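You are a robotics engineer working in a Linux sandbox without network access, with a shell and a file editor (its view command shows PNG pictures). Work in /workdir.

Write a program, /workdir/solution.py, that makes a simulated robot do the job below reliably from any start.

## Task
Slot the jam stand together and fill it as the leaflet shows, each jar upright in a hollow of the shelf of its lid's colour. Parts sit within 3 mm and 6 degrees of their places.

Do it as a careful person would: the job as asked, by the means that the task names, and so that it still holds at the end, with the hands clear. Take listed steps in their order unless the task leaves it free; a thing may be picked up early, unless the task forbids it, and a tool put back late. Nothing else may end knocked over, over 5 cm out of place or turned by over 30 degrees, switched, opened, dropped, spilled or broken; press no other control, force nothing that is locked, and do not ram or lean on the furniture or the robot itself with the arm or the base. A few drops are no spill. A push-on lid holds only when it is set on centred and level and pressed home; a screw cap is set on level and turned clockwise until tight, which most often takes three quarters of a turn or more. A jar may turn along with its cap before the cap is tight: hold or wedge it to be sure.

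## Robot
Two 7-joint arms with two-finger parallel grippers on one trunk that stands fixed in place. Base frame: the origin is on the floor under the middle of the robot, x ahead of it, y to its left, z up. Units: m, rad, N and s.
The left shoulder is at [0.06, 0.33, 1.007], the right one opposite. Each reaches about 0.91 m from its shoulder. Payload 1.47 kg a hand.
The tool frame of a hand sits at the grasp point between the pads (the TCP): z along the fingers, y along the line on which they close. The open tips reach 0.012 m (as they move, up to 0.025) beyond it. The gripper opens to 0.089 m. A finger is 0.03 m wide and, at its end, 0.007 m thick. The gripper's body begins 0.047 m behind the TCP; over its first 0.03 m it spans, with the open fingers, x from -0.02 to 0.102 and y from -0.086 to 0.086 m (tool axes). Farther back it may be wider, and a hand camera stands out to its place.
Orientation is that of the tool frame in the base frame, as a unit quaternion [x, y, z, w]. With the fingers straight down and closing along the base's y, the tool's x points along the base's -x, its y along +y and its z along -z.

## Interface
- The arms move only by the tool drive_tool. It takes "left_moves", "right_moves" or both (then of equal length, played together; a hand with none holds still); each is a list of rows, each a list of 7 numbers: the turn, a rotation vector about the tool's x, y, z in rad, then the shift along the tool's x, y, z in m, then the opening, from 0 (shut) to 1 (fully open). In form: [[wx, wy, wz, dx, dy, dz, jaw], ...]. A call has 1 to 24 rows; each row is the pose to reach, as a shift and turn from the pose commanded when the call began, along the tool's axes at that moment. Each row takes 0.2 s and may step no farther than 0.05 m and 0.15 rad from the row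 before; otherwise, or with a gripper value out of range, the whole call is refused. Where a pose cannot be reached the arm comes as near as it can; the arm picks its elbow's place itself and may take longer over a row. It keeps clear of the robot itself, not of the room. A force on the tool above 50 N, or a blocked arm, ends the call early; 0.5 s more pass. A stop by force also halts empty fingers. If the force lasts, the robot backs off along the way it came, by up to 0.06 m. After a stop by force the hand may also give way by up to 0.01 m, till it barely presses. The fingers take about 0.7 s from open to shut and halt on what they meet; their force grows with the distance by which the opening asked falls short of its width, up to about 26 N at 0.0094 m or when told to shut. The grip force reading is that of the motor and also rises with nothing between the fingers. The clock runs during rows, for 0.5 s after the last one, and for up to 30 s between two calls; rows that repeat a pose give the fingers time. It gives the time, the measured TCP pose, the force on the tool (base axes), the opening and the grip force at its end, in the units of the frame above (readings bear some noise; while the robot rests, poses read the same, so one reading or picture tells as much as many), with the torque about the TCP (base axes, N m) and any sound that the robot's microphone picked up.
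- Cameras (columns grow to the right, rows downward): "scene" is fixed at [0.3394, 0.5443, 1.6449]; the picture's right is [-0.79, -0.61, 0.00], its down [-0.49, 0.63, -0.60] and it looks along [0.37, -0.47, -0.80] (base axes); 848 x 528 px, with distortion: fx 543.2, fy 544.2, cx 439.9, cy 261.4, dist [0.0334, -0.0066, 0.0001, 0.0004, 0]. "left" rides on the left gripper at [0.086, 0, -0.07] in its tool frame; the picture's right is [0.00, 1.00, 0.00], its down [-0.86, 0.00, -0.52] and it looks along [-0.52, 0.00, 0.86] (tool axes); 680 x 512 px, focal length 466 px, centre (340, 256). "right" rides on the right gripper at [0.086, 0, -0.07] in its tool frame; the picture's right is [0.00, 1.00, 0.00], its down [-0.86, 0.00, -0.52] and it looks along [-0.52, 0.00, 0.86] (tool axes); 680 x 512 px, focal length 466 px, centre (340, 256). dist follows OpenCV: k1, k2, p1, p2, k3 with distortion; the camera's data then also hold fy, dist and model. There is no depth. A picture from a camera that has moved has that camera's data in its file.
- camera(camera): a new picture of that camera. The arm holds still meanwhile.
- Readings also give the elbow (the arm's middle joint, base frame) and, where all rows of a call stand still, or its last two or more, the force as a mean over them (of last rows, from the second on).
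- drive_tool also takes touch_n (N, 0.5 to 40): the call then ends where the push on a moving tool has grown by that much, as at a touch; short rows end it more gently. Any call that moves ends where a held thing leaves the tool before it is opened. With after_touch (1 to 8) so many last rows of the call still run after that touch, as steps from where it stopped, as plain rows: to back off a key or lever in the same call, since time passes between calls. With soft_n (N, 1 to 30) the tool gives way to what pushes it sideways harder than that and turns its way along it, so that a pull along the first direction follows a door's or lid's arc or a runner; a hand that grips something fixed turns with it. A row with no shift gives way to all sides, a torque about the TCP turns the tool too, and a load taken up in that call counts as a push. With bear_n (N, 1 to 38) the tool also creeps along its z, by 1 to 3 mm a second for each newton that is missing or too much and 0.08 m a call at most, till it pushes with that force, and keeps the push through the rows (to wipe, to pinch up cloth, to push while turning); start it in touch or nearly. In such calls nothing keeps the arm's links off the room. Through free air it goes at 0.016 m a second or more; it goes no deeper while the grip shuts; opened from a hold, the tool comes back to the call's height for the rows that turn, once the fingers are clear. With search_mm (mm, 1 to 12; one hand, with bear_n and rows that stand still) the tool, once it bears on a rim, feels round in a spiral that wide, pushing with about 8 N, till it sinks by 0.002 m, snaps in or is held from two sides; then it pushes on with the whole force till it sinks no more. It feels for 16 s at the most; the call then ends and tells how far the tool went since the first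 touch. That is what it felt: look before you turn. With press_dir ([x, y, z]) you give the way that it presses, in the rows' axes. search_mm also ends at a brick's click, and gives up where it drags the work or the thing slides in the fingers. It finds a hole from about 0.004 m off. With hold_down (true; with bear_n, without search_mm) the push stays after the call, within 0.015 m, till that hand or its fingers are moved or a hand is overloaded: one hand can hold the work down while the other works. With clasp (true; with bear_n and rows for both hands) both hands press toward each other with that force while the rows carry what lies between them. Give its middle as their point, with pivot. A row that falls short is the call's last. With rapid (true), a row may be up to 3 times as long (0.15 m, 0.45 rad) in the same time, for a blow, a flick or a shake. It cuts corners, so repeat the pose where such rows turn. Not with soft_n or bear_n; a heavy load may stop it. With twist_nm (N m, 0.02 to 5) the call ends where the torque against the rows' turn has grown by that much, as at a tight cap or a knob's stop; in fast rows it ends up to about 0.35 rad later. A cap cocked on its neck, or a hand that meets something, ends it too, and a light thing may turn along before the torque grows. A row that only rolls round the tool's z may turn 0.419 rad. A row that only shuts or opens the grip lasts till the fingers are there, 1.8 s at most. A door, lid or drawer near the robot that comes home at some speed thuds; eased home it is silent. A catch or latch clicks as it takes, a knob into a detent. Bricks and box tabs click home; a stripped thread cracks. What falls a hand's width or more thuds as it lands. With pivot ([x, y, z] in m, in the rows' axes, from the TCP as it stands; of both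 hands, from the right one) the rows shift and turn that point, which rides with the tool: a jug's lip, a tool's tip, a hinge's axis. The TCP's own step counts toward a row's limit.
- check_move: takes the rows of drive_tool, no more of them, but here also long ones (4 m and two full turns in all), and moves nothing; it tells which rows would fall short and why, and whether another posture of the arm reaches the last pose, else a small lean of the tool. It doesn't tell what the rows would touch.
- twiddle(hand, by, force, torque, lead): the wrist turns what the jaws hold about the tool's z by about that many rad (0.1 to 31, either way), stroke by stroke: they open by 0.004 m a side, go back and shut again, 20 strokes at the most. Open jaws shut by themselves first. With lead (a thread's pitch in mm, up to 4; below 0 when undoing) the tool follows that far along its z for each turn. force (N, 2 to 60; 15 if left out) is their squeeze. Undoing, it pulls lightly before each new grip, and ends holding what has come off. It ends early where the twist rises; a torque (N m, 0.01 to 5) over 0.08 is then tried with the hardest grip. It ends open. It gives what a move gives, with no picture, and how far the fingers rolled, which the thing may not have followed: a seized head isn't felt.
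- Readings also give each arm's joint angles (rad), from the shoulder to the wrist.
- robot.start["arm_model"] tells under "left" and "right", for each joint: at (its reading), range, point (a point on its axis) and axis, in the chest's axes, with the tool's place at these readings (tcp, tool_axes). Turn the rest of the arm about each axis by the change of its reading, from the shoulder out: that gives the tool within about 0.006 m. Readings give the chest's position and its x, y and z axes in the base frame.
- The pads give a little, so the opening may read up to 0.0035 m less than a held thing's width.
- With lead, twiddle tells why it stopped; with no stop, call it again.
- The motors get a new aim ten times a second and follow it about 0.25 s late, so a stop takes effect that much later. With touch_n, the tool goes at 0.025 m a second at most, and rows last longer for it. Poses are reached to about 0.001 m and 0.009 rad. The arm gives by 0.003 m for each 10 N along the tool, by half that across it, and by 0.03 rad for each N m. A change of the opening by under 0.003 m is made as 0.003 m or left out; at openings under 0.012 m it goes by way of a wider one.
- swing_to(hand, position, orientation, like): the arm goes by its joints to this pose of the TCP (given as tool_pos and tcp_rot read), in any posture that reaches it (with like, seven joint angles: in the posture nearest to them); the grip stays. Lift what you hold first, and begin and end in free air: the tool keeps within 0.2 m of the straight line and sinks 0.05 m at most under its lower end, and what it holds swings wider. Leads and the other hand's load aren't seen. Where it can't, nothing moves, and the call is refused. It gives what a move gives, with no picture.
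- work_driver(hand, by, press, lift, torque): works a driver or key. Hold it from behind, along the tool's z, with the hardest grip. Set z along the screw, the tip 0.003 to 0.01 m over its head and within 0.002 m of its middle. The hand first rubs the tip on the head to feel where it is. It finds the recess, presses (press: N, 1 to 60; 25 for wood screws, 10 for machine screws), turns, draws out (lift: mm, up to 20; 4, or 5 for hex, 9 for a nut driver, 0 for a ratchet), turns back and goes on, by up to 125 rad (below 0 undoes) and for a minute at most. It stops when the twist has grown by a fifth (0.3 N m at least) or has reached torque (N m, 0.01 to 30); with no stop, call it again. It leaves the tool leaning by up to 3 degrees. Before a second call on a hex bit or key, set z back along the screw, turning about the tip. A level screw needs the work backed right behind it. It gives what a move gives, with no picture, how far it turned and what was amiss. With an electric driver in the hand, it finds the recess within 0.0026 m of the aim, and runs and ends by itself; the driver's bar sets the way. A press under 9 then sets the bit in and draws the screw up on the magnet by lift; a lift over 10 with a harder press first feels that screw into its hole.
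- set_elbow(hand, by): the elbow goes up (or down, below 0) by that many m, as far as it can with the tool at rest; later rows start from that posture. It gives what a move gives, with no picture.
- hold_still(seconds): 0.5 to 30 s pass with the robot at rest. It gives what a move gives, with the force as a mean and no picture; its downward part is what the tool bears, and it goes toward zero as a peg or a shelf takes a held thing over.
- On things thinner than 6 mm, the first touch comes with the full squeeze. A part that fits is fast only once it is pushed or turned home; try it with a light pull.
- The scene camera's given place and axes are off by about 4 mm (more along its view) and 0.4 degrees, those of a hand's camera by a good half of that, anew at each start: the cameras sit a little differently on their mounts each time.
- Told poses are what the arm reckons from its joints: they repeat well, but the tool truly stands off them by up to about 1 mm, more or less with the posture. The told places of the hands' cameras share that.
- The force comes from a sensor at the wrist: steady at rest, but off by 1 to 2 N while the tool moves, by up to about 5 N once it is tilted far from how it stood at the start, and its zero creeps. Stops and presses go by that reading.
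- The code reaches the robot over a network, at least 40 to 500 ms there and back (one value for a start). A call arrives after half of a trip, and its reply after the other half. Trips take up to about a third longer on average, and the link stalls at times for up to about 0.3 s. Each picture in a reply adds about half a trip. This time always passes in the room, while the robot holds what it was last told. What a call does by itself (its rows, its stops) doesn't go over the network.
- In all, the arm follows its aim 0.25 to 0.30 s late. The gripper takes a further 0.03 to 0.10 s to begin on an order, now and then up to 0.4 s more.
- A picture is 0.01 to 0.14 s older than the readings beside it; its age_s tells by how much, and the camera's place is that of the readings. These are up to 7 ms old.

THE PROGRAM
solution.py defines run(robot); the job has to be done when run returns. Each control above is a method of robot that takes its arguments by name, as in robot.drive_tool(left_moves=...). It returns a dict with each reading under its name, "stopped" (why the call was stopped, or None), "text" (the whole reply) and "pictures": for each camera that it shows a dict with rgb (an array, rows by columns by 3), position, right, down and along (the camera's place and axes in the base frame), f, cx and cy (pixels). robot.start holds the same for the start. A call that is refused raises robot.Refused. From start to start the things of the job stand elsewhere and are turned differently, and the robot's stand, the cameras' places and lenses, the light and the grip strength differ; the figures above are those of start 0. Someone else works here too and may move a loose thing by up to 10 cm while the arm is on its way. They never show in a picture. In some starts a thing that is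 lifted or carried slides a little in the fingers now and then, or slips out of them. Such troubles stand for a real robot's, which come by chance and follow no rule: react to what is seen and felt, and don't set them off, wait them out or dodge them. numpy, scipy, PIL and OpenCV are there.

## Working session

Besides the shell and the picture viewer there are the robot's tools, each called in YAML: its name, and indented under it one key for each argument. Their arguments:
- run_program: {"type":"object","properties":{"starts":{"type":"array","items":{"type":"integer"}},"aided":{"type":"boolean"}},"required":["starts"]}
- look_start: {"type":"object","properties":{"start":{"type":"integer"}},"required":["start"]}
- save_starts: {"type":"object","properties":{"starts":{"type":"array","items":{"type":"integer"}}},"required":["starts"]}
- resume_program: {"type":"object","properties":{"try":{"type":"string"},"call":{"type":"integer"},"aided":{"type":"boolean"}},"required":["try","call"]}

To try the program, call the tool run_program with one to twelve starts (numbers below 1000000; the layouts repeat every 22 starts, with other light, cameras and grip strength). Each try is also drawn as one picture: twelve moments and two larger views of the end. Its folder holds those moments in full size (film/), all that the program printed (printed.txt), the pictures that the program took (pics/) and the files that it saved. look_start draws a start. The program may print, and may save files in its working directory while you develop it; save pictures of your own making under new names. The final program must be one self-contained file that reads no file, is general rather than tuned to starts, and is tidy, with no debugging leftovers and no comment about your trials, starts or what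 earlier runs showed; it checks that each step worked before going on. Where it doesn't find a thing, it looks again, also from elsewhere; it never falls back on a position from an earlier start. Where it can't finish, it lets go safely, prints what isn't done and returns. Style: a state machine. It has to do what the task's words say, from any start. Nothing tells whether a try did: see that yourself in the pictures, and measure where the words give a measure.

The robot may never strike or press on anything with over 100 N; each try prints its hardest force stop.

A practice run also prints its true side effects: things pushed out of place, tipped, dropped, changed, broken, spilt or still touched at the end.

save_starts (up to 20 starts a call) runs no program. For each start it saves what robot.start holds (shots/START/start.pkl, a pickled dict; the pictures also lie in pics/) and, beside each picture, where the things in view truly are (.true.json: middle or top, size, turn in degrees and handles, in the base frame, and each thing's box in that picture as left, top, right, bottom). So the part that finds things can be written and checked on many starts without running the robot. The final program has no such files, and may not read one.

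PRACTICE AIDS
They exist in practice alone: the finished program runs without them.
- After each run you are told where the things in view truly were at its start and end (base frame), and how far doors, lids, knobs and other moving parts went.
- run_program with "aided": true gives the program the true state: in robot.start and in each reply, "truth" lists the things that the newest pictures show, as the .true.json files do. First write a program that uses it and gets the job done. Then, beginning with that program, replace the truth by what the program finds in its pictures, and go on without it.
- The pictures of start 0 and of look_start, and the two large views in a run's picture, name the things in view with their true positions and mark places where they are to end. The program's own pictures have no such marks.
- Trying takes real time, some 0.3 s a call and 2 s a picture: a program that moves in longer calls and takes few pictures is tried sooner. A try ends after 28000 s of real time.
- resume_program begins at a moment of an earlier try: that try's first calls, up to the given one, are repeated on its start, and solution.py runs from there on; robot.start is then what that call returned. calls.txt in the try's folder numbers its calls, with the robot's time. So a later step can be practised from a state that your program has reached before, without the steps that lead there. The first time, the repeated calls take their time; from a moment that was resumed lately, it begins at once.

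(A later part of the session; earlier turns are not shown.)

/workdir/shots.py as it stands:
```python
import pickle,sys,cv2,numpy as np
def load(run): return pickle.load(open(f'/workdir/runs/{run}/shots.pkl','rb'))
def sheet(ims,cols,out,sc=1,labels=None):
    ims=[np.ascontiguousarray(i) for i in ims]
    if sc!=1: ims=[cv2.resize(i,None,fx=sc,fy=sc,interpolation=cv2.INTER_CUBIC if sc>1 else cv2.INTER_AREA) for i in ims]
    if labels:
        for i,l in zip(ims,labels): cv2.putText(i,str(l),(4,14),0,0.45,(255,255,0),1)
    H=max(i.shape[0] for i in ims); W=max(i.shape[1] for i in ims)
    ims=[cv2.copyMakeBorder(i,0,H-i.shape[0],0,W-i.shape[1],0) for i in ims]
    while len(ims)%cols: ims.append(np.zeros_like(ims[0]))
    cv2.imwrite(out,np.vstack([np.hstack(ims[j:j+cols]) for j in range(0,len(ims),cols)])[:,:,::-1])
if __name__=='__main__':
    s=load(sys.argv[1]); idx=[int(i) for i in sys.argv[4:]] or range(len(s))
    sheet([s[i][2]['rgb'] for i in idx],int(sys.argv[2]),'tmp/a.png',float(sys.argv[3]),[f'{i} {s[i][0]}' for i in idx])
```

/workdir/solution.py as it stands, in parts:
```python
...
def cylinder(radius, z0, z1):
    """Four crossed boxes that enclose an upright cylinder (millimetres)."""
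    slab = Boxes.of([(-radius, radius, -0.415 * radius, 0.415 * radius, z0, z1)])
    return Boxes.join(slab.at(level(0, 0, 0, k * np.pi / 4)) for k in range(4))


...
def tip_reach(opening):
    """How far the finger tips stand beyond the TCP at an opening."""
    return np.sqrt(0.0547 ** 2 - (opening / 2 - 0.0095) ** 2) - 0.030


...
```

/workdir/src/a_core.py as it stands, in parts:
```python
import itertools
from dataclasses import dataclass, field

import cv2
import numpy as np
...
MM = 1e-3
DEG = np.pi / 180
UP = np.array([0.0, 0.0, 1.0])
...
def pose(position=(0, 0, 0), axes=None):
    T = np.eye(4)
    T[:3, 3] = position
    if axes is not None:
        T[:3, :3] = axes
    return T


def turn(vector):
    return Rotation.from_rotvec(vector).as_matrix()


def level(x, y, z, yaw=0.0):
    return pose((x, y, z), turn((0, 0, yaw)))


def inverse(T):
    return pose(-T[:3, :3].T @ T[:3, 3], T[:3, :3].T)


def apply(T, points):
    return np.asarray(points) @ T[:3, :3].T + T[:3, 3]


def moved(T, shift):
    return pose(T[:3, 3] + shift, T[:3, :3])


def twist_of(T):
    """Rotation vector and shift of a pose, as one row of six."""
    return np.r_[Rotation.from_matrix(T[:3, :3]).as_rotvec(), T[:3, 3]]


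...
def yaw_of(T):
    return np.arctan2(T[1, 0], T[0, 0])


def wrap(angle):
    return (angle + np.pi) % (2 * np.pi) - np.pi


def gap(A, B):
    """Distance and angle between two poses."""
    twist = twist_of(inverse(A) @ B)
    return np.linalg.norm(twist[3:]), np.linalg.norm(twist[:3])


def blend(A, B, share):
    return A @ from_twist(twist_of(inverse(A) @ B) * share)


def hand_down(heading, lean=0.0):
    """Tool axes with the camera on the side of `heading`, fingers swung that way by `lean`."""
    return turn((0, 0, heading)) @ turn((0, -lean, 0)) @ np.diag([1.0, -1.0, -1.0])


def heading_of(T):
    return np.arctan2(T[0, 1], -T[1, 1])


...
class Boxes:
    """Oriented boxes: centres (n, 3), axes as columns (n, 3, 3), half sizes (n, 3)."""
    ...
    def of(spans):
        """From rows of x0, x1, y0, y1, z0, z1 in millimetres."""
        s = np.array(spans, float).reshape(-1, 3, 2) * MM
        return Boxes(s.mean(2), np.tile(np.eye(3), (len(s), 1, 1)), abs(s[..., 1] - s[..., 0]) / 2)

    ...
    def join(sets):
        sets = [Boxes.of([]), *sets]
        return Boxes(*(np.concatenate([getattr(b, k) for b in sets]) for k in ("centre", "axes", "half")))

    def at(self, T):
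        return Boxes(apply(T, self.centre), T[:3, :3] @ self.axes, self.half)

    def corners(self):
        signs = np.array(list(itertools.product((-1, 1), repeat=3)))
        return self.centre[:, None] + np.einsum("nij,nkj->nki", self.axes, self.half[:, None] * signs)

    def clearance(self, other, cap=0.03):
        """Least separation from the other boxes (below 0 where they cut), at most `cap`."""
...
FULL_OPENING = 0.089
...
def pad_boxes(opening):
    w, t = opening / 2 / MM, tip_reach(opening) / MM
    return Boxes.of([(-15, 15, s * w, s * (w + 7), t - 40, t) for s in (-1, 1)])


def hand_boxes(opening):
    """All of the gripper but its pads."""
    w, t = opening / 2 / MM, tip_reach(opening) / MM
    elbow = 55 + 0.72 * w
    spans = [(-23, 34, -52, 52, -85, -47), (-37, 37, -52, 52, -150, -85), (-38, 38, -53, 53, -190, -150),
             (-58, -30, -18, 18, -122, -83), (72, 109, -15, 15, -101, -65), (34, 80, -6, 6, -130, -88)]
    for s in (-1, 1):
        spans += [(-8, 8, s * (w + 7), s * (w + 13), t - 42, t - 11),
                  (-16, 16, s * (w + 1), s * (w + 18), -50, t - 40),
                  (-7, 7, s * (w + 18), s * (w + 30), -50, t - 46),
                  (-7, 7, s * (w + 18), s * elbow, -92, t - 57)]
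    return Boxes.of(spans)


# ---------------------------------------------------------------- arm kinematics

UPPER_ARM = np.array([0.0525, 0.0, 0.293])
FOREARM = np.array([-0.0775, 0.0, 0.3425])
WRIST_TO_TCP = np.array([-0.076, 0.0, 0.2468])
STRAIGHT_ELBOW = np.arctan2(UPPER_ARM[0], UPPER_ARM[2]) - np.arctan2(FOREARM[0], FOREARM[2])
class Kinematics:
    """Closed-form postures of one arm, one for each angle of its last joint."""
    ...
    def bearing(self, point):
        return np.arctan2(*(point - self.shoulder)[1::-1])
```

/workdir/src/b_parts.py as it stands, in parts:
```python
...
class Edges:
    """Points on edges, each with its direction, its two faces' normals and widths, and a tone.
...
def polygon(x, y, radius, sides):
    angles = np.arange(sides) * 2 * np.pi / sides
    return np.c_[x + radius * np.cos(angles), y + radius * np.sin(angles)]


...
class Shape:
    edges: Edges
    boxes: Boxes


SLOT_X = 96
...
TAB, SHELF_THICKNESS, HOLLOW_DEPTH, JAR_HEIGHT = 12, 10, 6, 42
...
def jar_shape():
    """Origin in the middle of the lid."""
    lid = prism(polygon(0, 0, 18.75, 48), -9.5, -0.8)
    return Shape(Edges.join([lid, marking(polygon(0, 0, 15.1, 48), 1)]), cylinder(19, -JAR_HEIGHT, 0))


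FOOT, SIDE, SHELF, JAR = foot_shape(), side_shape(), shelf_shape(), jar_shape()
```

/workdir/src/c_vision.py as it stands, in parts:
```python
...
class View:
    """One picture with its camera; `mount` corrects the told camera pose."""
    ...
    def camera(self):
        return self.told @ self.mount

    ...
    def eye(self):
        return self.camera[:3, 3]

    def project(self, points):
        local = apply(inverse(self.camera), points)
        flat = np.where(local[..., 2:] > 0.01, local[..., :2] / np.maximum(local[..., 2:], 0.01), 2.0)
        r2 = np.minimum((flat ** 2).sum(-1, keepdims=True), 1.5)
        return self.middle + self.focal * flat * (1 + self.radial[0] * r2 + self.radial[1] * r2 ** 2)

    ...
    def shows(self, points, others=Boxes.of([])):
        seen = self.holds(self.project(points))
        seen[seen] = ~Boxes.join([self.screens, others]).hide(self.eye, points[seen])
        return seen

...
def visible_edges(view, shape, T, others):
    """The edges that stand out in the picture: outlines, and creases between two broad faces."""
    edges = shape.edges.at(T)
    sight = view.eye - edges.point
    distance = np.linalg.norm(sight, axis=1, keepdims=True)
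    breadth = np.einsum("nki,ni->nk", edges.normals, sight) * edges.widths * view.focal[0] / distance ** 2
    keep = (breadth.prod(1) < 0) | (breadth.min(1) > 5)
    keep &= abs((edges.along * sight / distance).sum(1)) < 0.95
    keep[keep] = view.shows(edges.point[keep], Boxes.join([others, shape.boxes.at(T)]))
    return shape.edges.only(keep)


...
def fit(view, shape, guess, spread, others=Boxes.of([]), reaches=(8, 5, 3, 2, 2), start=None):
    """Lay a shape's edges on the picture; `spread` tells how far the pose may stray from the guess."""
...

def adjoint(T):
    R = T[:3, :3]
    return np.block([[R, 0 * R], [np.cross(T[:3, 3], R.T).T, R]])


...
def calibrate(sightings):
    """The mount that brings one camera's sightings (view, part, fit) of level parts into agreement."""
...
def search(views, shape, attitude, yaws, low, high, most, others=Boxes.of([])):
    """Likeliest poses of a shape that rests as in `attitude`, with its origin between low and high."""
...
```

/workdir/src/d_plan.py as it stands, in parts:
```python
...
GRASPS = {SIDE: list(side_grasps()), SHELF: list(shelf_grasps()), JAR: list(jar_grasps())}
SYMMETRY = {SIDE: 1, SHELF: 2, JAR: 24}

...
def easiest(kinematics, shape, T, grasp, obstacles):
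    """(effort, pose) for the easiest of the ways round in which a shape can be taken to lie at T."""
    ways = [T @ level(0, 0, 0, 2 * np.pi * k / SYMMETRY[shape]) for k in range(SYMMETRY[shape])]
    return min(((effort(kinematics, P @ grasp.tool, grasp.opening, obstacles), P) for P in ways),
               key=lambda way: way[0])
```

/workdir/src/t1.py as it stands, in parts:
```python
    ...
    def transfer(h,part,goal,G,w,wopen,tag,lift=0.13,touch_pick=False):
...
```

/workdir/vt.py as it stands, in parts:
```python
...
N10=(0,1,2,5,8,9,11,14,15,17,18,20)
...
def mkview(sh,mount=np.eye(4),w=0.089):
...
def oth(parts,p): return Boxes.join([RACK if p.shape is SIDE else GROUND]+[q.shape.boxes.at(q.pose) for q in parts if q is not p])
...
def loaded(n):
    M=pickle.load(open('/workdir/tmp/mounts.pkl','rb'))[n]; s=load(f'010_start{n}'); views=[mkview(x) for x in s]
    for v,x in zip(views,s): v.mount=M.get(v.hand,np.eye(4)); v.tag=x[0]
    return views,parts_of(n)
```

```bash
cd /workdir && python3 - <<'E'
p='src/a_core.py'; s=open(p).read()
s=s.replace("from dataclasses import dataclass, field\n","from dataclasses import dataclass\nfrom enum import Enum, auto\n")
s=s.replace('''def hand_boxes(opening):
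    """All of the gripper but its pads."""''','''def hand_boxes(opening, camera=True):
    """All of the gripper but its pads."""''')
s=s.replace('''             (-58, -30, -18, 18, -122, -83), (72, 109, -15, 15, -101, -65), (34, 80, -6, 6, -130, -88)]
''','''             (-58, -30, -18, 18, -122, -83)]
    if camera:
        spans += [(72, 109, -15, 15, -101, -65), (34, 80, -6, 6, -130, -88)]
''')
s=s.replace('''    return Boxes.of(spans)


# ---------------------------------------------------------------- arm kin''','''    return Boxes.of(spans)


def gripper_boxes(opening, camera=True):
    return Boxes.join([pad_boxes(opening), hand_boxes(opening, camera)])


# ---------------------------------------------------------------- arm kin''')
s=s.replace('''    def corners(self):
        signs = np.array(list(itertools.product((-1, 1), repeat=3)))
        return self.centre[:, None] + np.einsum("nij,nkj->nki", self.axes, self.half[:, None] * signs)
''','''    def grown(self, margin):
        return Boxes(self.centre, self.axes, self.half + margin)
''')
s+='''
    def within_reach(self, T):
        """T, drawn toward the shoulder as far as it takes to reach it with some slack."""
        inward = -apply(level(0, 0, 0, self.bearing(T[:3, 3])), (5 * MM, 0, 0))
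        for k in range(60):
            if self.best(moved(T, k * inward)) is not None:
                return moved(T, k * inward)
        return T
'''
open(p,'w').write(s)
E
cat >> src/d_plan.py <<'E'


# ---------------------------------------------------------------- routes

def route(kinematics, start, goal, body, obstacles):
    """Poses that lead up, across and down, as low as leaves the body room; the wrist never winds up."""
    ends = start, goal
    away = [wrap(heading_of(T) - kinematics.bearing(T[:3, 3])) for T in ends]
    leans = [pose(axes=turn(-heading_of(T) * UP) @ T[:3, :3]) for T in ends]

    def on_the_way(share, z):
        place = np.append(start[:2, 3] + share * (goal[:2, 3] - start[:2, 3]), z)
        heading = kinematics.bearing(place) + away[0] + share * (away[1] - away[0])
        return kinematics.within_reach(level(*place, heading) @ blend(*leans, share))

    count = 2 + int(np.linalg.norm(goal[:2, 3] - start[:2, 3]) / 0.02 + abs(away[1] - away[0]) / 0.15)
    for height in max(start[2, 3], goal[2, 3]) + np.arange(0, 0.2, 0.015):
        across = [on_the_way(share, height) for share in np.linspace(0, 1, count)]
        if all(body.at(T).clearance(obstacles, 0.015) >= 0.015 for T in across):
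            break
    up = [on_the_way(0, z) for z in np.arange(start[2, 3] + 0.02, height, 0.02)]
    down = [on_the_way(1, z) for z in np.arange(height - 0.02, goal[2, 3], -0.02)]
    return [*up, across[0], *across, across[-1], *down, goal]


CAMERA_PLACE = np.array([0.085, 0.0, -0.07])
CAMERA_PITCH = 31 * DEG


def viewpoint(kinematics, target, height, heading):
    """A tool pose from which the camera looks at the target from as nearly above as the arm can reach."""
    outward = apply(level(0, 0, 0, kinematics.bearing(target)), (1, 0, 0))
    for back in np.arange(0, 0.6, 0.04):
        slant = turn(np.cross(outward, UP) * np.arctan2(back, height))
        axes = slant @ hand_down(kinematics.bearing(target) + heading, CAMERA_PITCH)
        tool = pose(target + height * UP - back * outward - axes @ CAMERA_PLACE, axes)
        posture = kinematics.best(tool)
        if posture is not None and posture[0] < 0.6:
            return tool
    return None
E
cat > src/e_arm.py <<'E'


# ---------------------------------------------------------------- one arm

class Arm:
    """Drives one arm and keeps its readings; `aim` is the pose last commanded."""

    def __init__(self, robot, hand):
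        self.robot, self.hand = robot, hand
        self.kinematics = Kinematics(robot.start["arm_model"][hand], np.array(robot.start["chest position"]))
        side = np.sign(self.kinematics.shoulder[1])
        self.rest = pose((0.3, 0.55 * side, 1.15), hand_down(0.7 * side))
        self.mount = np.eye(4)
        self.note(robot.start)
        self.aim, self.opening = self.pose, self.width

    def note(self, reply):
        place, quaternion, self.width, force = (reply[f"{self.hand}_{name}"]
                                                for name in ("tool_pos", "tcp_rot", "gripper_width", "force"))
        self.pose = pose(place, Rotation.from_quat(quaternion).as_matrix())
        self.force = np.array(force)

    def drive(self, waypoints, pace=0.04, **options):
        """Move through the poses; returns why the move was cut short, or None."""
        path = []
        for A, B in zip([self.aim, *waypoints], waypoints):
            distance, angle = gap(A, B)
            count = int(max(distance / pace, angle / 0.14)) + 1
            path += [blend(A, B, (k + 1) / count) for k in range(count)]
        for first in range(0, len(path), 24):
            leg = path[first:first + 24]
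            jaw = min(self.opening / FULL_OPENING, 1.0)
            rows = [[*twist_of(inverse(self.aim) @ T).tolist(), jaw] for T in leg]
            reply = self.robot.drive_tool(**{f"{self.hand}_moves": rows}, **options)
            self.note(reply)
            if reply["stopped"]:
                passed = (blend(A, B, k / 50) for A, B in zip([self.aim, *leg], leg) for k in range(51))
                self.aim = min(passed, key=lambda T: np.dot(gap(T, self.pose), (1, 0.1)))
            else:
                self.aim = leg[-1]
            if np.dot(gap(self.aim, self.pose), (1, 0.1)) > 8 * MM:
                self.aim = self.pose
                return reply["stopped"] or "fell short"
            if reply["stopped"]:
                return reply["stopped"]
        return None

    def shift(self, vector, **options):
        return self.drive([moved(self.aim, vector)], **options)

    def set_opening(self, opening):
        self.opening = opening
        self.drive([self.aim, self.aim])

    def settle(self):
        """Command the aim anew in absolute terms, so that no error of relative moves remains."""
        posture = self.kinematics.best(self.aim)
        if posture is None:
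            return
        try:
            self.note(self.robot.swing_to(hand=self.hand, position=self.aim[:3, 3].tolist(), like=posture[1].tolist(),
                                          orientation=Rotation.from_matrix(self.aim[:3, :3]).as_quat().tolist()))
        except self.robot.Refused:
            self.aim = self.pose

    def look(self):
        picture = self.robot.camera(camera=self.hand)["pictures"][self.hand]
        return View(picture, self.mount, gripper_boxes(self.width, camera=False).grown(2 * MM).at(self.pose))
E
cat > src/f_world.py <<'E'


# ---------------------------------------------------------------- what is known of the table

TABLE_Z = 0.75
TABLE = Boxes.of([(100, 1500, -1200, 1200, 700, TABLE_Z / MM)])
WORK_AREA = np.array([(0.22, -0.8), (1.0, 0.65)])
KINDS = {FOOT: "foot", SIDE: "side", SHELF: "shelf", JAR: "jar"}
KIT = [(FOOT, None)] + 2 * [(SIDE, None)] + [(shape, colour) for shape in (SHELF, JAR, JAR, JAR) for colour in STEP_Y]
REST_HEIGHT = {FOOT: 20 * MM, SIDE: 18 * MM, SHELF: 23 * MM, JAR: 47 * MM}
HUES = {"red": 2, "orange": 40, "purple": 262}


@dataclass(eq=False)
class Part:
    shape: Shape
    colour: str
    pose: np.ndarray
    held: bool = False

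    def __str__(self):
        return " ".join(filter(None, (self.colour, KINDS[self.shape])))


@dataclass(eq=False)
class Seat:
    """A place in the stand, in the foot's frame, and how deep its part sinks into it."""
    shape: Shape
    colour: str
    place: np.ndarray
    depth: float
    part: Part = None


def leaflet_seats():
    """The stand's places in the order of the leaflet."""
    seats = [Seat(SIDE, None, level(x * MM, 0, 0), TAB * MM) for x in (-SLOT_X, SLOT_X)]
    tops = {colour: level(0, y * MM, (STEP_Z[colour] + SHELF_THICKNESS) * MM) for colour, y in STEP_Y.items()}
    seats += [Seat(SHELF, colour, top, (TAB + 2) * MM) for colour, top in tops.items()]
    seats += [Seat(JAR, colour, top @ level(x * MM, 0, (JAR_HEIGHT - HOLLOW_DEPTH) * MM), HOLLOW_DEPTH * MM)
              for colour, top in tops.items() for x in HOLLOW_X]
    return seats


def spread(tilt, yaw, across, up):
    """Expected errors of a pose, from degrees and millimetres."""
    return np.array([tilt * DEG, tilt * DEG, yaw * DEG, across * MM, across * MM, up * MM])


def tint(views, T, points):
    """Median colour of points of a top face, or None where they are hidden."""
    points = apply(T, np.c_[points, np.zeros(len(points))] * MM)
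    pixels = [view.project(points[view.shows(points)]).round().astype(int) for view in views]
    colours = np.concatenate([view.rgb[at[:, 1], at[:, 0]] for view, at in zip(views, pixels)])
    return np.median(colours, axis=0) if len(colours) > 5 else None


def colour_of(views, shape, T):
    """The colour of a shelf or of a jar's lid round its white label, or None if it has none of the kit's."""
    ring = polygon(0, 0, 16.8, 40) if shape is JAR else np.vstack([polygon(x, 0, 24, 16) for x in HOLLOW_X])
    rgb, label = tint(views, T, ring), tint(views, T, polygon(0, 0, 12.5, 40))
    if rgb is None or shape is JAR and (label is None or label.min() < 1.15 * rgb.min()):
        return None
    hue, saturation, _ = cv2.cvtColor(np.float32([[rgb]]), cv2.COLOR_RGB2HSV)[0, 0]
    colour = min(HUES, key=lambda name: abs(wrap((hue - HUES[name]) * DEG)))
    return colour if saturation > 0.15 and abs(wrap((hue - HUES[colour]) * DEG)) < 40 * DEG else None


class World:
    def __init__(self):
        self.parts = []
        self.seats = leaflet_seats()

    @property
    def foot(self):
        return next(part for part in self.parts if part.shape is FOOT)

    def missing(self):
        wanted = list(KIT)
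        for part in self.parts:
            wanted.remove((part.shape, part.colour))
        return wanted

    def solids(self, *but):
        return Boxes.join([TABLE] + [part.shape.boxes.at(part.pose) for part in self.parts if part not in but])

    def cover(self, part):
        """All that may hide a part; a standing side has its tabs in slots."""
        slots = Boxes.of([(-20, 20, -85, 85, -18, -0.5)] if part.shape is SIDE and not part.held else [])
        return Boxes.join([self.solids(part), slots.at(part.pose)])

    def discover(self, views, shape, area=WORK_AREA, doubt=0.5):
        """Add the missing parts of one shape that the pictures show; `doubt` is that of heights, in mm."""
        count = sum(wanted is shape for wanted, _ in KIT)
        yaws = np.arange(0, 1 if shape is JAR else 360 / SYMMETRY[shape], 3) * DEG
        ranked = []
        for T in search(views, shape, level(0, 0, TABLE_Z + REST_HEIGHT[shape]), yaws, *area, 2 * count + 6):
            part = Part(shape, None, T)
            fits = [fit(view, shape, T, spread(0.3, 2, 4, doubt), World().cover(part), (5, 3, 2)) for view in views]
            support = sum(f.support * f.count for f in fits) / (sum(f.count for f in fits) + 5)
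            part.pose = max(fits, key=lambda f: f.support ** 3 * f.count).pose
            part.colour = colour_of(views, shape, part.pose) if shape in (SHELF, JAR) else None
            part.pose = level(*part.pose[:2, 3], T[2, 3], yaw_of(part.pose))
            ranked.append((support, part))
        for support, part in sorted(ranked, key=lambda entry: -entry[0]):
            free = shape.boxes.at(part.pose).clearance(self.solids()) > -5 * MM
            if support > (0.7 if shape is SIDE else 0.8) and free and (shape, part.colour) in self.missing():
                self.parts.append(part)

    def measure(self, view, part, doubt):
        """Refine a part's pose from a picture; False if it isn't seen there."""
        seen = refit(view, part.shape, part.pose, doubt, self.cover(part))
        if seen.support > 0.6:
            part.pose = seen.pose
        return seen.support > 0.6

    def stand(self):
        return [self.foot] + [seat.part for seat in self.seats if seat.part]

    def stand_shape(self):
        placed = [(part.shape, inverse(self.foot.pose) @ part.pose) for part in self.stand()]
        return Shape(Edges.join(shape.edges.at(T) for shape, T in placed),
                     Boxes.join(shape.boxes.at(T) for shape, T in placed))

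    def move_stand(self, T):
        change = T @ inverse(self.foot.pose)
        for part in self.stand():
            part.pose = change @ part.pose

    def measure_stand(self, view):
        """Refine the pose of all that is built so far; False if it isn't seen there."""
        guess = level(*self.foot.pose[:2, 3], TABLE_Z + REST_HEIGHT[FOOT], yaw_of(self.foot.pose))
        seen = refit(view, self.stand_shape(), guess, spread(0.05, 1, 3, 0.4), self.solids(*self.stand()))
        if seen.support > 0.6:
            self.move_stand(seen.pose)
        return seen.support > 0.6

    def bearers(self, seat):
        """The seats whose parts carry this one's."""
        if seat.shape is SIDE:
            return []
        below = (SIDE, None) if seat.shape is SHELF else (SHELF, seat.colour)
        return [other for other in self.seats if (other.shape, other.colour) == below]

    def goal(self, seat):
        """Where a seat's part belongs, as the parts that carry it stand."""
        bearers = self.bearers(seat)
        if seat.shape is SIDE:
            return self.foot.pose @ seat.place
        if seat.shape is JAR:
            return bearers[0].part.pose @ inverse(bearers[0].place) @ seat.place
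        a, b = (apply(side.part.pose, seat.place[:3, 3]) for side in bearers)
        return level(*(a + b) / 2, np.arctan2(*(b - a)[1::-1]))
E
python3 - <<'E'
p='/workdir/src/d_plan.py'; s=open(p).read()
s=s.replace("SYMMETRY = {SIDE: 1,","SYMMETRY = {FOOT: 1, SIDE: 1,")
open(p,'w').write(s)
p='/workdir/src/c_vision.py'; s=open(p).read()
s=s.replace('''def adjoint(T):''','''def refit(view, shape, guess, spread, others):
    """A fit that starts again from round the guess where it fails to take hold."""
    best = fit(view, shape, guess, spread, others)
    for x, y in polygon(0, 0, min(spread[3], 2.5 * MM), 6):
        if best.support > 0.8 or not best.count:
            break
        best = max(best, fit(view, shape, guess, spread, others, start=guess @ level(x, y, 0)),
                   key=lambda seen: seen.support)
    return best


def adjoint(T):''')
open(p,'w').write(s)
E
cat > tmp/v9.py <<'E'
exec(open('/workdir/vt.py').read())
for n in N10:
    s=load(f'010_start{n}'); views=[mkview(x) for x in s]; W=World(); t0=time.time()
    for v in views[:4]:
        for sh in (FOOT,SHELF): W.discover([v],sh,doubt=5)
    line=f'{n} first {len(W.parts)} '
    views,parts=loaded(n); vs=[v for v in views if v.tag in('survey','calib')]
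    for sh in (SIDE,JAR): W.discover(vs,sh)
    line+=str([(KINDS[a],b) for a,b in W.missing()])
    for p in W.parts:
        q=min((q for q in parts if q.shape is p.shape),key=lambda q:gap(q.pose,p.pose)[0]); d=gap(q.pose,p.pose)[0]
        line+=f' {d*1e3:.0f}'+('' if not p.colour or p.colour in q.name else '!COL')
    H={}
    for q in parts:
        if q.shape in(JAR,SHELF):
            for v in views:
                if v.tag=='scene': continue
                if fit(v,q.shape,q.pose,spread(.1,1,2,.5),oth(parts,q),(3,2)).count<80: continue
                c=tint([v],q.pose,polygon(0,0,16.8,40) if q.shape is JAR else np.vstack([polygon(x, 0, 24, 16) for x in HOLLOW_X]))
                if c is not None: h,sa,_=cv2.cvtColor(np.float32([[c]]),cv2.COLOR_RGB2HSV)[0,0]; H.setdefault(q.name[0],[]).append(((h+40)%360-40,sa))
    print(line,f'{time.time()-t0:.0f}s',{k:(int(min(a)[0]),int(max(a)[0]),round(float(min(b for _,b in a)),2)) for k,a in H.items()})
E
python3 tmp/v9.py
```

```text
0 first 4 [] 2 3 3 4 0 1 1 1 1 0 1 1 1 1 1 12s {'r': (-8, -6, 0.56), 'o': (36, 36, 0.6), 'p': (248, 250, 0.51)}
1 first 4 [] 2 3 2 3 0 0 1 0 1 2 1 1 2 1 2 12s {'r': (-10, -8, 0.59), 'o': (35, 35, 0.63), 'p': (247, 248, 0.55)}
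2 first 4 [] 3 3 3 6 1 0 1 1 1 1 1 1 1 1 1 11s {'r': (-9, -8, 0.61), 'o': (34, 35, 0.66), 'p': (247, 250, 0.57)}
5 first 4 [('jar', 'purple')] 2 3 3 3 1 1 1 1 1 2 1 1 1 1 10s {'r': (-12, -11, 0.53), 'o': (39, 40, 0.58), 'p': (242, 248, 0.54)}
8 first 4 [] 3 2 3 2 1 0 0 0 1 1 1 1 2 0 1 11s {'r': (-8, -6, 0.6), 'o': (35, 35, 0.65), 'p': (247, 248, 0.53)}
9 first 4 [] 2 3 3 2 1 1 1 1 1 1 1 1 2 1 1 10s {'r': (-8, -6, 0.56), 'o': (36, 38, 0.62), 'p': (247, 248, 0.51)}
11 first 4 [('jar', 'orange'), ('jar', 'red'), ('jar', 'purple'), ('jar', 'orange'), ('jar', 'red'), ('jar', 'purple'), ('jar', 'orange'), ('jar', 'red')] 1 1 2 2 1 1 0 10s {'r': (-9, -8, 0.58), 'o': (35, 36, 0.6), 'p': (247, 249, 0.53)}
14 first 4 [('jar', 'purple'), ('jar', 'orange'), ('jar', 'red')] 1 1 1 1 1 1 1 1 0 1 1 0 9s {'r': (-9, -7, 0.57), 'o': (36, 36, 0.64), 'p': (245, 247, 0.53)}
15 first 4 [('jar', 'purple'), ('jar', 'red')] 12 3 3 3 2 1 1 0 0 1 1 0 0 9s {'r': (-9, -7, 0.57), 'o': (35, 38, 0.6), 'p': (246, 250, 0.52)}
17 first 4 [] 2 2 2 2 1 1 1 1 1 1 1 1 1 1 1 9s {'r': (-11, -9, 0.58), 'o': (34, 35, 0.62), 'p': (246, 247, 0.54)}
18 first 4 [('jar', 'purple'), ('jar', 'red')] 8 2 2 2 1 1 1 2 2 2 1 1 1 9s {'r': (-6, -5, 0.59), 'o': (34, 36, 0.63), 'p': (249, 252, 0.51)}
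20 first 4 [('jar', 'purple'), ('jar', 'orange'), ('jar', 'purple'), ('jar', 'orange'), ('jar', 'red')] 3 2 3 6 1 1 3 2 2 3 10s {'r': (-9, -6, 0.59), 'o': (35, 36, 0.63), 'p': (247, 253, 0.53)}
```

```bash
cd /workdir && cat > tmp/v10.py <<'E'
exec(open('/workdir/vt.py').read())
ims=[]
for n in (11,20,14):
    views,parts=loaded(n); vs=[v for v in views if v.tag in('survey','calib')]
    c=search(vs,JAR,level(0,0,.797),[0],*WORK_AREA,24)
    js=[p for p in parts if p.shape is JAR]
    print(n,[round(min(gap(P,p.pose)[0] for p in js)*1e3) for P in c])
    for p in js[:4]:
        print([(f.count,round(f.support,2)) for f in [fit(v,JAR,p.pose,spread(.3,2,4,.5),TABLE,(5,3,2)) for v in vs]])
    ims.append(vs[1].rgb.astype(np.uint8))
sheet(ims,3,'/workdir/tmp/a.png',0.8)
E
python3 tmp/v10.py
```

```text
11 [0, 1, 1, 0, 1, 1, 1, 1, 1, 486, 568, 129, 239, 575, 502, 583, 494, 192, 119, 461, 301, 557]
[(0, 0.0), (48, 0.84), (0, 0.0), (0, 0.0), (0, 0.0), (0, 0.0), (0, 0.0), (48, 0.81), (0, 0.0), (0, 0.0)]
[(0, 0.0), (48, 0.82), (0, 0.0), (0, 0.0), (0, 0.0), (0, 0.0), (0, 0.0), (0, 0.0), (0, 0.0), (0, 0.0)]
[(0, 0.0), (48, 0.8), (18, 0.86), (0, 0.0), (0, 0.0), (0, 0.0), (0, 0.0), (0, 0.0), (0, 0.0), (0, 0.0)]
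[(0, 0.0), (48, 0.76), (0, 0.0), (0, 0.0), (0, 0.0), (0, 0.0), (0, 0.0), (18, 0.9), (0, 0.0), (0, 0.0)]
20 [2, 2, 2, 1, 1, 2, 1, 2, 2, 737, 570, 211, 489, 480, 647, 561, 485, 313, 566, 177, 365, 642, 355, 149]
[(0, 0.0), (48, 0.98), (0, 0.0), (0, 0.0), (0, 0.0), (0, 0.0), (0, 0.0), (48, 0.86), (0, 0.0), (0, 0.0)]
[(0, 0.0), (48, 0.82), (48, 0.82), (0, 0.0), (0, 0.0), (0, 0.0), (0, 0.0), (0, 0.0), (0, 0.0), (0, 0.0)]
[(0, 0.0), (48, 0.88), (48, 0.94), (0, 0.0), (0, 0.0), (0, 0.0), (0, 0.0), (0, 0.0), (0, 0.0), (0, 0.0)]
[(0, 0.0), (48, 0.82), (0, 0.0), (0, 0.0), (0, 0.0), (0, 0.0), (0, 0.0), (21, 0.97), (0, 0.0), (0, 0.0)]
14 [1, 0, 1, 1, 1, 2, 1, 1, 1, 508, 589, 592, 592, 672, 509, 673, 389, 578, 509, 333, 379, 338, 334, 246]
[(0, 0.0), (48, 1.0), (15, 1.0), (0, 0.0), (0, 0.0), (0, 0.0), (0, 0.0), (19, 1.0), (0, 0.0), (0, 0.0)]
[(0, 0.0), (48, 0.85), (0, 0.0), (0, 0.0), (0, 0.0), (0, 0.0), (0, 0.0), (0, 0.0), (0, 0.0), (0, 0.0)]
[(0, 0.0), (48, 1.0), (0, 0.0), (0, 0.0), (0, 0.0), (0, 0.0), (0, 0.0), (0, 0.0), (0, 0.0), (0, 0.0)]
[(0, 0.0), (48, 0.87), (0, 0.0), (0, 0.0), (0, 0.0), (0, 0.0), (0, 0.0), (0, 0.0), (0, 0.0), (0, 0.0)]
```

View /workdir/tmp/a.png

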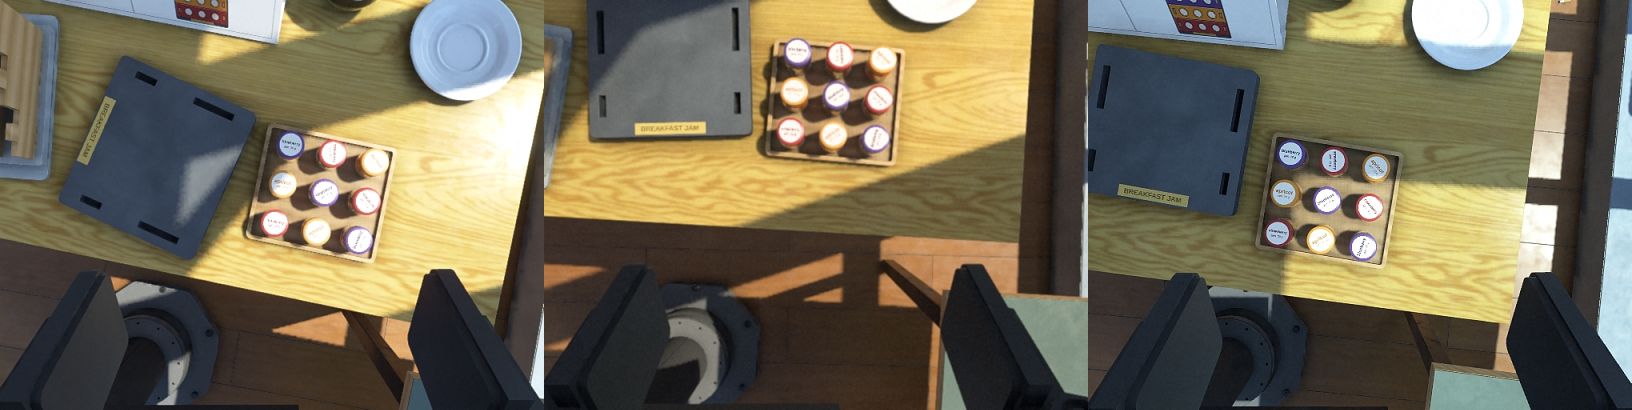

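```bash
cd /workdir && python3 - <<'E'
p='/workdir/src/b_parts.py'; s=open(p).read()
s=s.replace("    boxes: Boxes\n","    boxes: Boxes\n    convex: bool = False\n").replace("cylinder(19, -JAR_HEIGHT, 0))","cylinder(19, -JAR_HEIGHT, 0), True)")
open(p,'w').write(s)
p='/workdir/src/c_vision.py'; s=open(p).read()
s=s.replace("view.shows(edges.point[keep], Boxes.join([others, shape.boxes.at(T)]))","view.shows(edges.point[keep], others if shape.convex else Boxes.join([others, shape.boxes.at(T)]))")
open(p,'w').write(s)
p='/workdir/src/f_world.py'; s=open(p).read()
s=s.replace("support > (0.7 if shape is SIDE else 0.8)","support > SURE[shape]").replace('HUES = {"red": 2, "orange": 40, "purple": 262}','HUES = {"red": 356, "orange": 40, "purple": 252}\nSURE = {FOOT: 0.8, SIDE: 0.7, SHELF: 0.8, JAR: 0.65}')
open(p,'w').write(s)
E
python3 tmp/v9.py
cat > src/g_job.py <<'E'


# ---------------------------------------------------------------- the job

class State(Enum):
    SURVEY = auto()
    PLAN = auto()
    APPROACH = auto()
    GRASP = auto()
    CARRY = auto()
    SEAT = auto()
    RELEASE = auto()
    CHECK = auto()
    SEEK = auto()
    FINISH = auto()
    END = auto()


@dataclass
class Transfer:
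    """One part's way from where it lies to a seat."""
    cost: float
    part: Part
    seat: Seat
    arm: Arm
    grasp: Grasp
    start: np.ndarray
    end: np.ndarray
    in_hand: np.ndarray = None


STATIONS = [{"right": [(0.50, -0.42), (0.70, -0.15)], "left": [(0.50, 0.30), (0.72, 0.15)]},
            {"left": [(0.66, 0.42), (0.40, 0.10)], "right": [(0.40, -0.20), (0.62, -0.55)]}]
LOOK_HEIGHT = 0.11
TIPS_CLEAR = {SIDE: 0.06, SHELF: 0.022, JAR: 0.042}
HELD_DOUBT = {SIDE: spread(0.1, 0.1, 0.3, 0.2), SHELF: spread(0.6, 0.6, 0.7, 0.7), JAR: spread(0.25, 0.01, 0.5, 0.4)}
PROBES = np.vstack([[0, 0], [0, 0], polygon(0, 0, 1.0, 6), polygon(0, 0, 2.0, 10)]) * MM


def nearest_way(shape, T, like):
    """T, turned to that one of the shape's equal ways round which is nearest to `like`."""
    step = 2 * np.pi / SYMMETRY[shape] if shape is not JAR else 1e-6
    return T @ level(0, 0, 0, step * np.round(yaw_of(inverse(T) @ like) / step))


class Job:
    def __init__(self, robot):
        self.robot = robot
        self.arms = {hand: Arm(robot, hand) for hand in ("left", "right")}
        self.world = World()
        self.transfer = None

    def run(self):
        state = State.SURVEY
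        while state is not State.END:
            state = getattr(self, state.name.lower())()

    # -- moving about

    def travel(self, arm, goal):
        """Take a hand and its load to a pose, once the other arm is out of the way."""
        for other in self.arms.values():
            if other is not arm and goal is not arm.rest and gap(other.aim, other.rest)[0] > 0.02:
                self.travel(other, other.rest)
        load = [part for part in self.world.parts if part.held and arm is self.transfer.arm]
        body = Boxes.join([gripper_boxes(max(arm.opening, arm.width))]
                          + [part.shape.boxes.at(self.transfer.in_hand) for part in load])
        return arm.drive(route(arm.kinematics, arm.aim, goal, body, self.world.solids(*load)))

    def view_of(self, arm, target, height, heading=0.0):
        tool = viewpoint(arm.kinematics, np.array(target), height, heading)
        if tool is not None:
            arm.opening = FULL_OPENING
            self.travel(arm, tool)
        return arm.look()

    def calibrate_camera(self, arm, views):
        """Look at the nearest flat part from three sides and correct the camera's mount; adds to the views."""
        marks = [part for part in self.world.parts if part.shape in (FOOT, SHELF)]
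        nearest = min(marks, key=lambda part: np.linalg.norm(part.pose[:3, 3] - arm.kinematics.shoulder))
        views += [self.view_of(arm, nearest.pose[:3, 3], 0.33, heading) for heading in (-1.3, 0.0, 1.3)]
        for _ in range(2):
            sightings = [(view, part, refit(view, part.shape, part.pose, spread(1, 5, 10, 10), self.world.cover(part)))
                         for view in views for part in marks]
            sightings = [(view, part, seen) for view, part, seen in sightings if seen.support > 0.8 and seen.count > 120]
            arm.mount = calibrate(sightings)
            for view, part, seen in sightings:
                T = view.told @ arm.mount @ inverse(view.camera) @ seen.pose
                part.pose = level(*T[:2, 3], part.pose[2, 3], yaw_of(T))
            for view in views:
                view.mount = arm.mount
        arm.calibrated = True

    # -- states

    def survey(self):
        world = self.world
        views = {hand: [] for hand in self.arms}
        for stations in STATIONS:
            for hand, places in stations.items():
                arm = self.arms[hand]
                for place in places:
                    views[hand].append(self.view_of(arm, (*place, TABLE_Z), 0.53))
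                    for shape in {shape for shape, _ in world.missing()} & {FOOT, SHELF}:
                        world.discover(views[hand][-1:], shape, doubt=5)
                if world.parts and not arm.calibrated:
                    self.calibrate_camera(arm, views[hand])
            for shape in dict.fromkeys(shape for shape, _ in world.missing()):
                world.discover(views["left"] + views["right"], shape)
            if not world.missing():
                return State.PLAN
        return State.FINISH

    def best_transfer(self, parts, seat):
        """The easiest way to bring one of the parts to the seat, or None."""
        best = None
        for arm, grasp in itertools.product(self.arms.values(), GRASPS[seat.shape]):
            bound = (best.cost if best else 50) - grasp.cost
            if bound > 0:
                placing, end = easiest(arm.kinematics, seat.shape, self.world.goal(seat), grasp, self.world.solids())
                for part in parts if placing < bound else []:
                    picking, start = easiest(arm.kinematics, part.shape, part.pose, grasp, self.world.solids(part))
                    cost = grasp.cost + picking + placing
                    if cost < (best.cost if best else 50):
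                        best = Transfer(cost, part, seat, arm, grasp, start, end)
        return best

    def plan(self):
        world = self.world
        empty = [seat for seat in world.seats if seat.part is None]
        if not empty:
            return State.FINISH
        step = empty[0].shape, empty[0].colour
        parts = [part for part in world.parts if (part.shape, part.colour) == step and part not in world.stand()]
        options = [self.best_transfer(parts, seat) for seat in empty if (seat.shape, seat.colour) == step]
        self.transfer = max(filter(None, options), key=lambda option: option.cost, default=None)
        return State.APPROACH if self.transfer else State.FINISH

    def grasp_pose(self):
        move = self.transfer
        move.part.pose = nearest_way(move.part.shape, move.part.pose, move.start)
        return move.part.pose @ move.grasp.tool

    def approach(self):
        arm, part = self.transfer.arm, self.transfer.part
        arm.opening = self.transfer.grasp.opening
        self.travel(arm, arm.kinematics.within_reach(moved(self.grasp_pose(), LOOK_HEIGHT * UP)))
        arm.settle()
        if not self.world.measure(arm.look(), part, spread(0.1, 1, 3, 0.4)):
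            return State.SEEK
        self.travel(arm, arm.kinematics.within_reach(moved(self.grasp_pose(), TIPS_CLEAR[part.shape] * UP)))
        if not self.world.measure(arm.look(), part, spread(0.05, 0.1, 0.5, 0.2)):
            return State.SEEK
        return State.GRASP

    def grasp(self):
        move = self.transfer
        arm, part, grasp = move.arm, move.part, move.grasp
        tool = self.grasp_pose()
        advance = (tip_reach(grasp.width) - tip_reach(grasp.opening)) * -tool[2, 2]
        low = moved(tool, -(advance + 3 * MM) * UP) if grasp.feel_floor else tool
        arm.drive([moved(tool, 0.02 * UP), low], touch_n=3)
        if arm.pose[2, 3] - tool[2, 3] > 2 * MM:
            arm.shift(0.03 * UP)
            return State.SEEK
        if grasp.feel_floor:
            arm.shift((advance + 0.8 * MM) * UP)
        arm.set_opening(0.0)
        if abs(arm.width - grasp.width) > 4 * MM:
            arm.set_opening(grasp.opening)
            arm.shift(0.025 * UP)
            return State.SEEK
        self.world.measure(arm.look(), part, spread(0.05, 0.2, 0.7, 0.2))
        move.in_hand = inverse(arm.pose) @ part.pose
        part.held = True
        arm.shift(0.02 * UP, pace=0.005)
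        return State.CARRY

    def check_load(self, view):
        move = self.transfer
        arm, part = move.arm, move.part
        part.pose = arm.pose @ move.in_hand
        seen = self.world.measure(view, part, HELD_DOUBT[part.shape])
        move.in_hand = inverse(arm.pose) @ part.pose
        return seen and abs(arm.width - move.grasp.width) < 4 * MM

    def seat_pose(self):
        move = self.transfer
        return nearest_way(move.part.shape, self.world.goal(move.seat), move.end) @ inverse(move.in_hand)

    def carry(self):
        move, world = self.transfer, self.world
        arm = move.arm
        self.travel(arm, arm.kinematics.within_reach(moved(self.seat_pose(), 0.06 * UP)))
        arm.settle()
        view = arm.look()
        if not self.check_load(view) or not world.measure_stand(view):
            return State.SEEK
        for bearer in world.bearers(move.seat):
            world.measure(view, bearer.part, spread(0.05, 0.1, 0.4, 0.2))
        self.travel(arm, moved(self.seat_pose(), (move.seat.depth + 12 * MM) * UP))
        return State.SEAT

    def seat(self):
        move = self.transfer
        arm, depth = move.arm, move.seat.depth
        arm.drive([moved(self.seat_pose(), (depth + 3 * MM) * UP)], touch_n=4)
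        if not self.check_load(arm.look()):
            return State.SEEK
        home = self.seat_pose()
        for probe in PROBES:
            aim = moved(home, (*probe, 0))
            arm.drive([moved(aim, (depth + 2 * MM) * UP)])
            arm.drive([moved(aim, -3 * MM * UP)], pace=3 * MM, touch_n=3)
            if arm.pose[2, 3] - home[2, 3] < depth - 2.5 * MM:
                break
            arm.shift(2 * MM * UP)
        else:
            return State.SEEK
        for force in (8, 14, 20) if move.part.shape is not JAR else (6,):
            if arm.pose[2, 3] - home[2, 3] < 0.8 * MM:
                break
            arm.drive([moved(aim, -20 * MM * UP)], pace=3 * MM, touch_n=force)
        return State.RELEASE

    def release(self):
        move = self.transfer
        arm, part = move.arm, move.part
        part.pose, part.held = nearest_way(part.shape, self.world.goal(move.seat), move.end), False
        arm.set_opening(move.grasp.opening)
        arm.shift(0.02 * UP, pace=0.007)
        arm.drive([arm.kinematics.within_reach(moved(arm.aim, rise * UP)) for rise in (0.03, 0.06, 0.09)])
        return State.CHECK

    def check(self):
        move, world = self.transfer, self.world
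        view = move.arm.look()
        world.measure_stand(view)
        if not world.measure(view, move.part, spread(0.5, 0.5, 1, 1)):
            return State.SEEK
        move.seat.part = move.part
        return State.PLAN

    def seek(self):
        return State.END

    def finish(self):
        for arm in self.arms.values():
            self.travel(arm, arm.rest)
        return State.END


def run(robot):
    Job(robot).run()
E
sed -i 's/        self.mount = np.eye(4)$/        self.mount, self.calibrated = np.eye(4), False/' src/e_arm.py
cat > src/log.py <<'E'

# ======== dev logging
import pickle,sys,time,traceback
np.set_printoptions(precision=1,suppress=True,linewidth=200)
_L=open('log.txt','w'); _P=[]; _J=[None]; _T=[0]
def L(*a): print(*a,file=_L); _L.flush()
def _v(a,k=1e3): return '['+' '.join(f'{x*k:.1f}' for x in a)+']'
class Spy:
    def __init__(s,r): s.r=r; s.start=r.start; s.Refused=r.Refused; s.n=0
    def __getattr__(s,name):
        def call(**k):
            s.n+=1
            try: r=getattr(s.r,name)(**k)
            except s.r.Refused as e: L(f'  #{s.n} REFUSED',name,str(e)[:200]); raise
            _T[0]=r.get('clock',_T[0]); s.last=r
            if name=='camera':
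                c=k['camera']; p=dict(r['pictures'][c]); p['rgb']=cv2.imencode('.jpg',np.asarray(p['rgb']),[cv2.IMWRITE_JPEG_QUALITY,93,cv2.IMWRITE_JPEG_SAMPLING_FACTOR,cv2.IMWRITE_JPEG_SAMPLING_FACTOR_444])[1]
                j=_J[0]; a=j.arms.get(c)
                _P.append(dict(n=s.n,cam=c,pic=p,truth=r.get('truth'),mount=a and a.mount,tool=a and a.pose,width=a and a.width,state=getattr(j,'_state',''),
                   parts=[(KINDS[q.shape],q.colour,q.pose.copy(),q.held) for q in j.world.parts],fits=[]))
                L(f'  #{s.n} pic {len(_P)-1} {c}')
            else:
                x=[l for l in r['text'].split('\n') if 'heard' in l]
                if x: L(f'  #{s.n}',x)
            return r
        return call
def _wrap(cls,name,after):
    f=getattr(cls,name)
    def g(self,*a,**k):
        return after(f,self,*a,**k)
    setattr(cls,name,g)
def _drive(f,self,wp,*a,**k):
    r=f(self,wp,*a,**k); e=self.pose[:3,3]-wp[-1][:3,3]; t=_J[0].transfer; h=''
    if t and t.part.held and getattr(_J[0],'_state','')=='seat': h=' home'+_v(self.pose[:3,3]-_J[0].seat_pose()[:3,3])
    last=self.robot.last
    L(f'  #{self.robot.n} t{_T[0]:.0f} {self.hand[0]} n{len(wp)} {k or ""} at{_v(self.pose[:3,3])} err{_v(e)}{h} F{_v(self.force,1)} M{_v(last[self.hand+"_moment"],100)} w{self.width*1e3:.1f}',(r or '')[:70],_v(last[self.hand+'_joint angles'],1) if len(wp)>8 else '')
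    return r
_wrap(Arm,'drive',_drive)
def _settle(f,self):
    p=self.pose; q=np.array(self.robot.last.get(self.hand+'_joint angles',np.zeros(7))); f(self); L(f'  #{self.robot.n} t{_T[0]:.0f} settle moved{_v(self.pose[:3,3]-p[:3,3])} dq{_v(self.robot.last.get(self.hand+"_joint angles",q)-q,1)}')
_wrap(Arm,'settle',_settle)
_refit=refit
def refit(view,shape,guess,*a,**k):
    r=_refit(view,shape,guess,*a,**k)
    if getattr(_J[0],'_state','')!='survey':
        L(f'     fit {KINDS.get(shape,"stand")} n{r.count} s{r.support:.2f} d{_v(twist_of(inverse(guess)@r.pose))}'); _P[-1]['fits'].append((KINDS.get(shape,'foot'),guess,r.pose))
    return r
def _state(name):
    def after(f,self):
        self._state=name; L(f'{name.upper()} #{self.robot.n} t{_T[0]:.0f}'); r=f(self); t=self.transfer
        if name=='survey':
            L('  missing',[(KINDS[a],b) for a,b in self.world.missing()],[_v(twist_of(a.mount)) for a in self.arms.values()])
        if name=='plan' and t and r is State.APPROACH:
            L(f'  == {t.part} {t.arm.hand} cost {t.cost:.1f} lean {np.degrees(np.arccos(-t.grasp.tool[2,2])):.0f} at{_v(t.grasp.tool[:3,3])} w{t.grasp.width*1e3:.0f} from{_v(t.start[:3,3])} to{_v(t.end[:3,3])}')
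        if r.name in ('SEEK','PRESS'): print(f'#{self.robot.n} {name}->{r.name} {t and t.part}')
        if name=='check' and STOP_AFTER and sum(s.part is not None for s in self.world.seats)>=STOP_AFTER: return State.FINISH
        return r
    _wrap(Job,name,after)
for _s in State:
    if _s is not State.END: _state(_s.name.lower())
STOP_AFTER=0
def run(robot):
    j=_J[0]=Job(Spy(robot))
    try:
        j.run(); j.robot.camera(camera='scene')
    except Exception: traceback.print_exc(file=sys.stdout); traceback.print_exc(file=_L)
    print('seated',sum(s.part is not None for s in j.world.seats),'t',_T[0]); pickle.dump(_P,open('pics.pkl','wb')); _L.close()
E
cat > build.sh <<'E'
#!/bin/sh
# build.sh [dev [STOP_AFTER]]
cd /workdir; cat src/[a-z]_*.py > solution.py
if [ "$1" = dev ]; then cat src/log.py >> solution.py; echo "STOP_AFTER=${2:-0}" >> solution.py; fi
python3 -m py_compile solution.py && wc -l solution.py
E
chmod +x build.sh; ./build.sh dev
```

```text
0 first 4 [] 2 3 3 4 0 1 1 1 1 0 0 1 0 0 1 13s {'r': (-18, -6, 0.4), 'o': (36, 39, 0.39), 'p': (237, 250, 0.44)}
1 first 4 [] 2 3 2 3 0 0 1 2 1 2 1 1 1 1 2 13s {'r': (-10, -6, 0.53), 'o': (33, 38, 0.55), 'p': (247, 252, 0.41)}
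2 first 4 [] 3 3 3 6 1 0 1 1 1 2 1 1 1 1 1 12s {'r': (-9, -6, 0.54), 'o': (30, 35, 0.53), 'p': (247, 253, 0.49)}
5 first 4 [] 2 3 3 3 1 1 2 2 2 1 2 2 2 3 1 13s {'r': (-12, 7, 0.36), 'o': (33, 40, 0.46), 'p': (242, 262, 0.28)}
8 first 4 [] 3 2 3 2 1 0 0 0 1 1 1 1 0 0 1 12s {'r': (-14, -2, 0.5), 'o': (35, 39, 0.51), 'p': (241, 251, 0.45)}
9 first 4 [('jar', 'orange')] 2 3 3 2 1 1 1 2 2 2 2 2 1 1 12s {'r': (-10, 11, 0.35), 'o': (35, 43, 0.32), 'p': (236, 263, 0.31)}
11 first 4 [] 1 1 2 2 1 1 0 0 1 1 1 1 1 1 1 13s {'r': (-9, 3, 0.42), 'o': (33, 42, 0.38), 'p': (246, 268, 0.3)}
14 first 4 [] 1 1 1 1 1 1 2 1 1 1 0 1 0 1 1 11s {'r': (-10, 2, 0.54), 'o': (35, 44, 0.5), 'p': (243, 255, 0.4)}
15 first 4 [('jar', 'purple'), ('jar', 'red')] 12 3 3 3 2 1 0 0 0 0 1 1 0 12s {'r': (-12, -7, 0.5), 'o': (33, 38, 0.51), 'p': (244, 250, 0.5)}
17 first 4 [] 2 2 2 2 1 1 1 2 1 1 0 1 1 1 1 12s {'r': (-13, -3, 0.34), 'o': (34, 46, 0.29), 'p': (235, 248, 0.3)}
18 first 4 [('jar', 'purple'), ('jar', 'red')] 8 2 2 2 1 1 2 2 1 1 1 1 1 13s {'r': (-7, -4, 0.43), 'o': (31, 36, 0.42), 'p': (245, 252, 0.29)}
20 first 4 [('jar', 'purple'), ('jar', 'orange')] 3 2 3 6 1 1 1 2 2 2 2 2 2 12s {'r': (-9, 21, 0.4), 'o': (31, 36, 0.37), 'p': (-35, 296, 0.14)}
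1264 solution.py
```

```bash
cd /workdir && sed -i 's/HUES = {"red": 356, "orange": 40, "purple": 252}/HUES = {"red": 4, "orange": 43, "purple": 255}/' src/f_world.py && ./build.sh dev
```

```text
1264 solution.py
```

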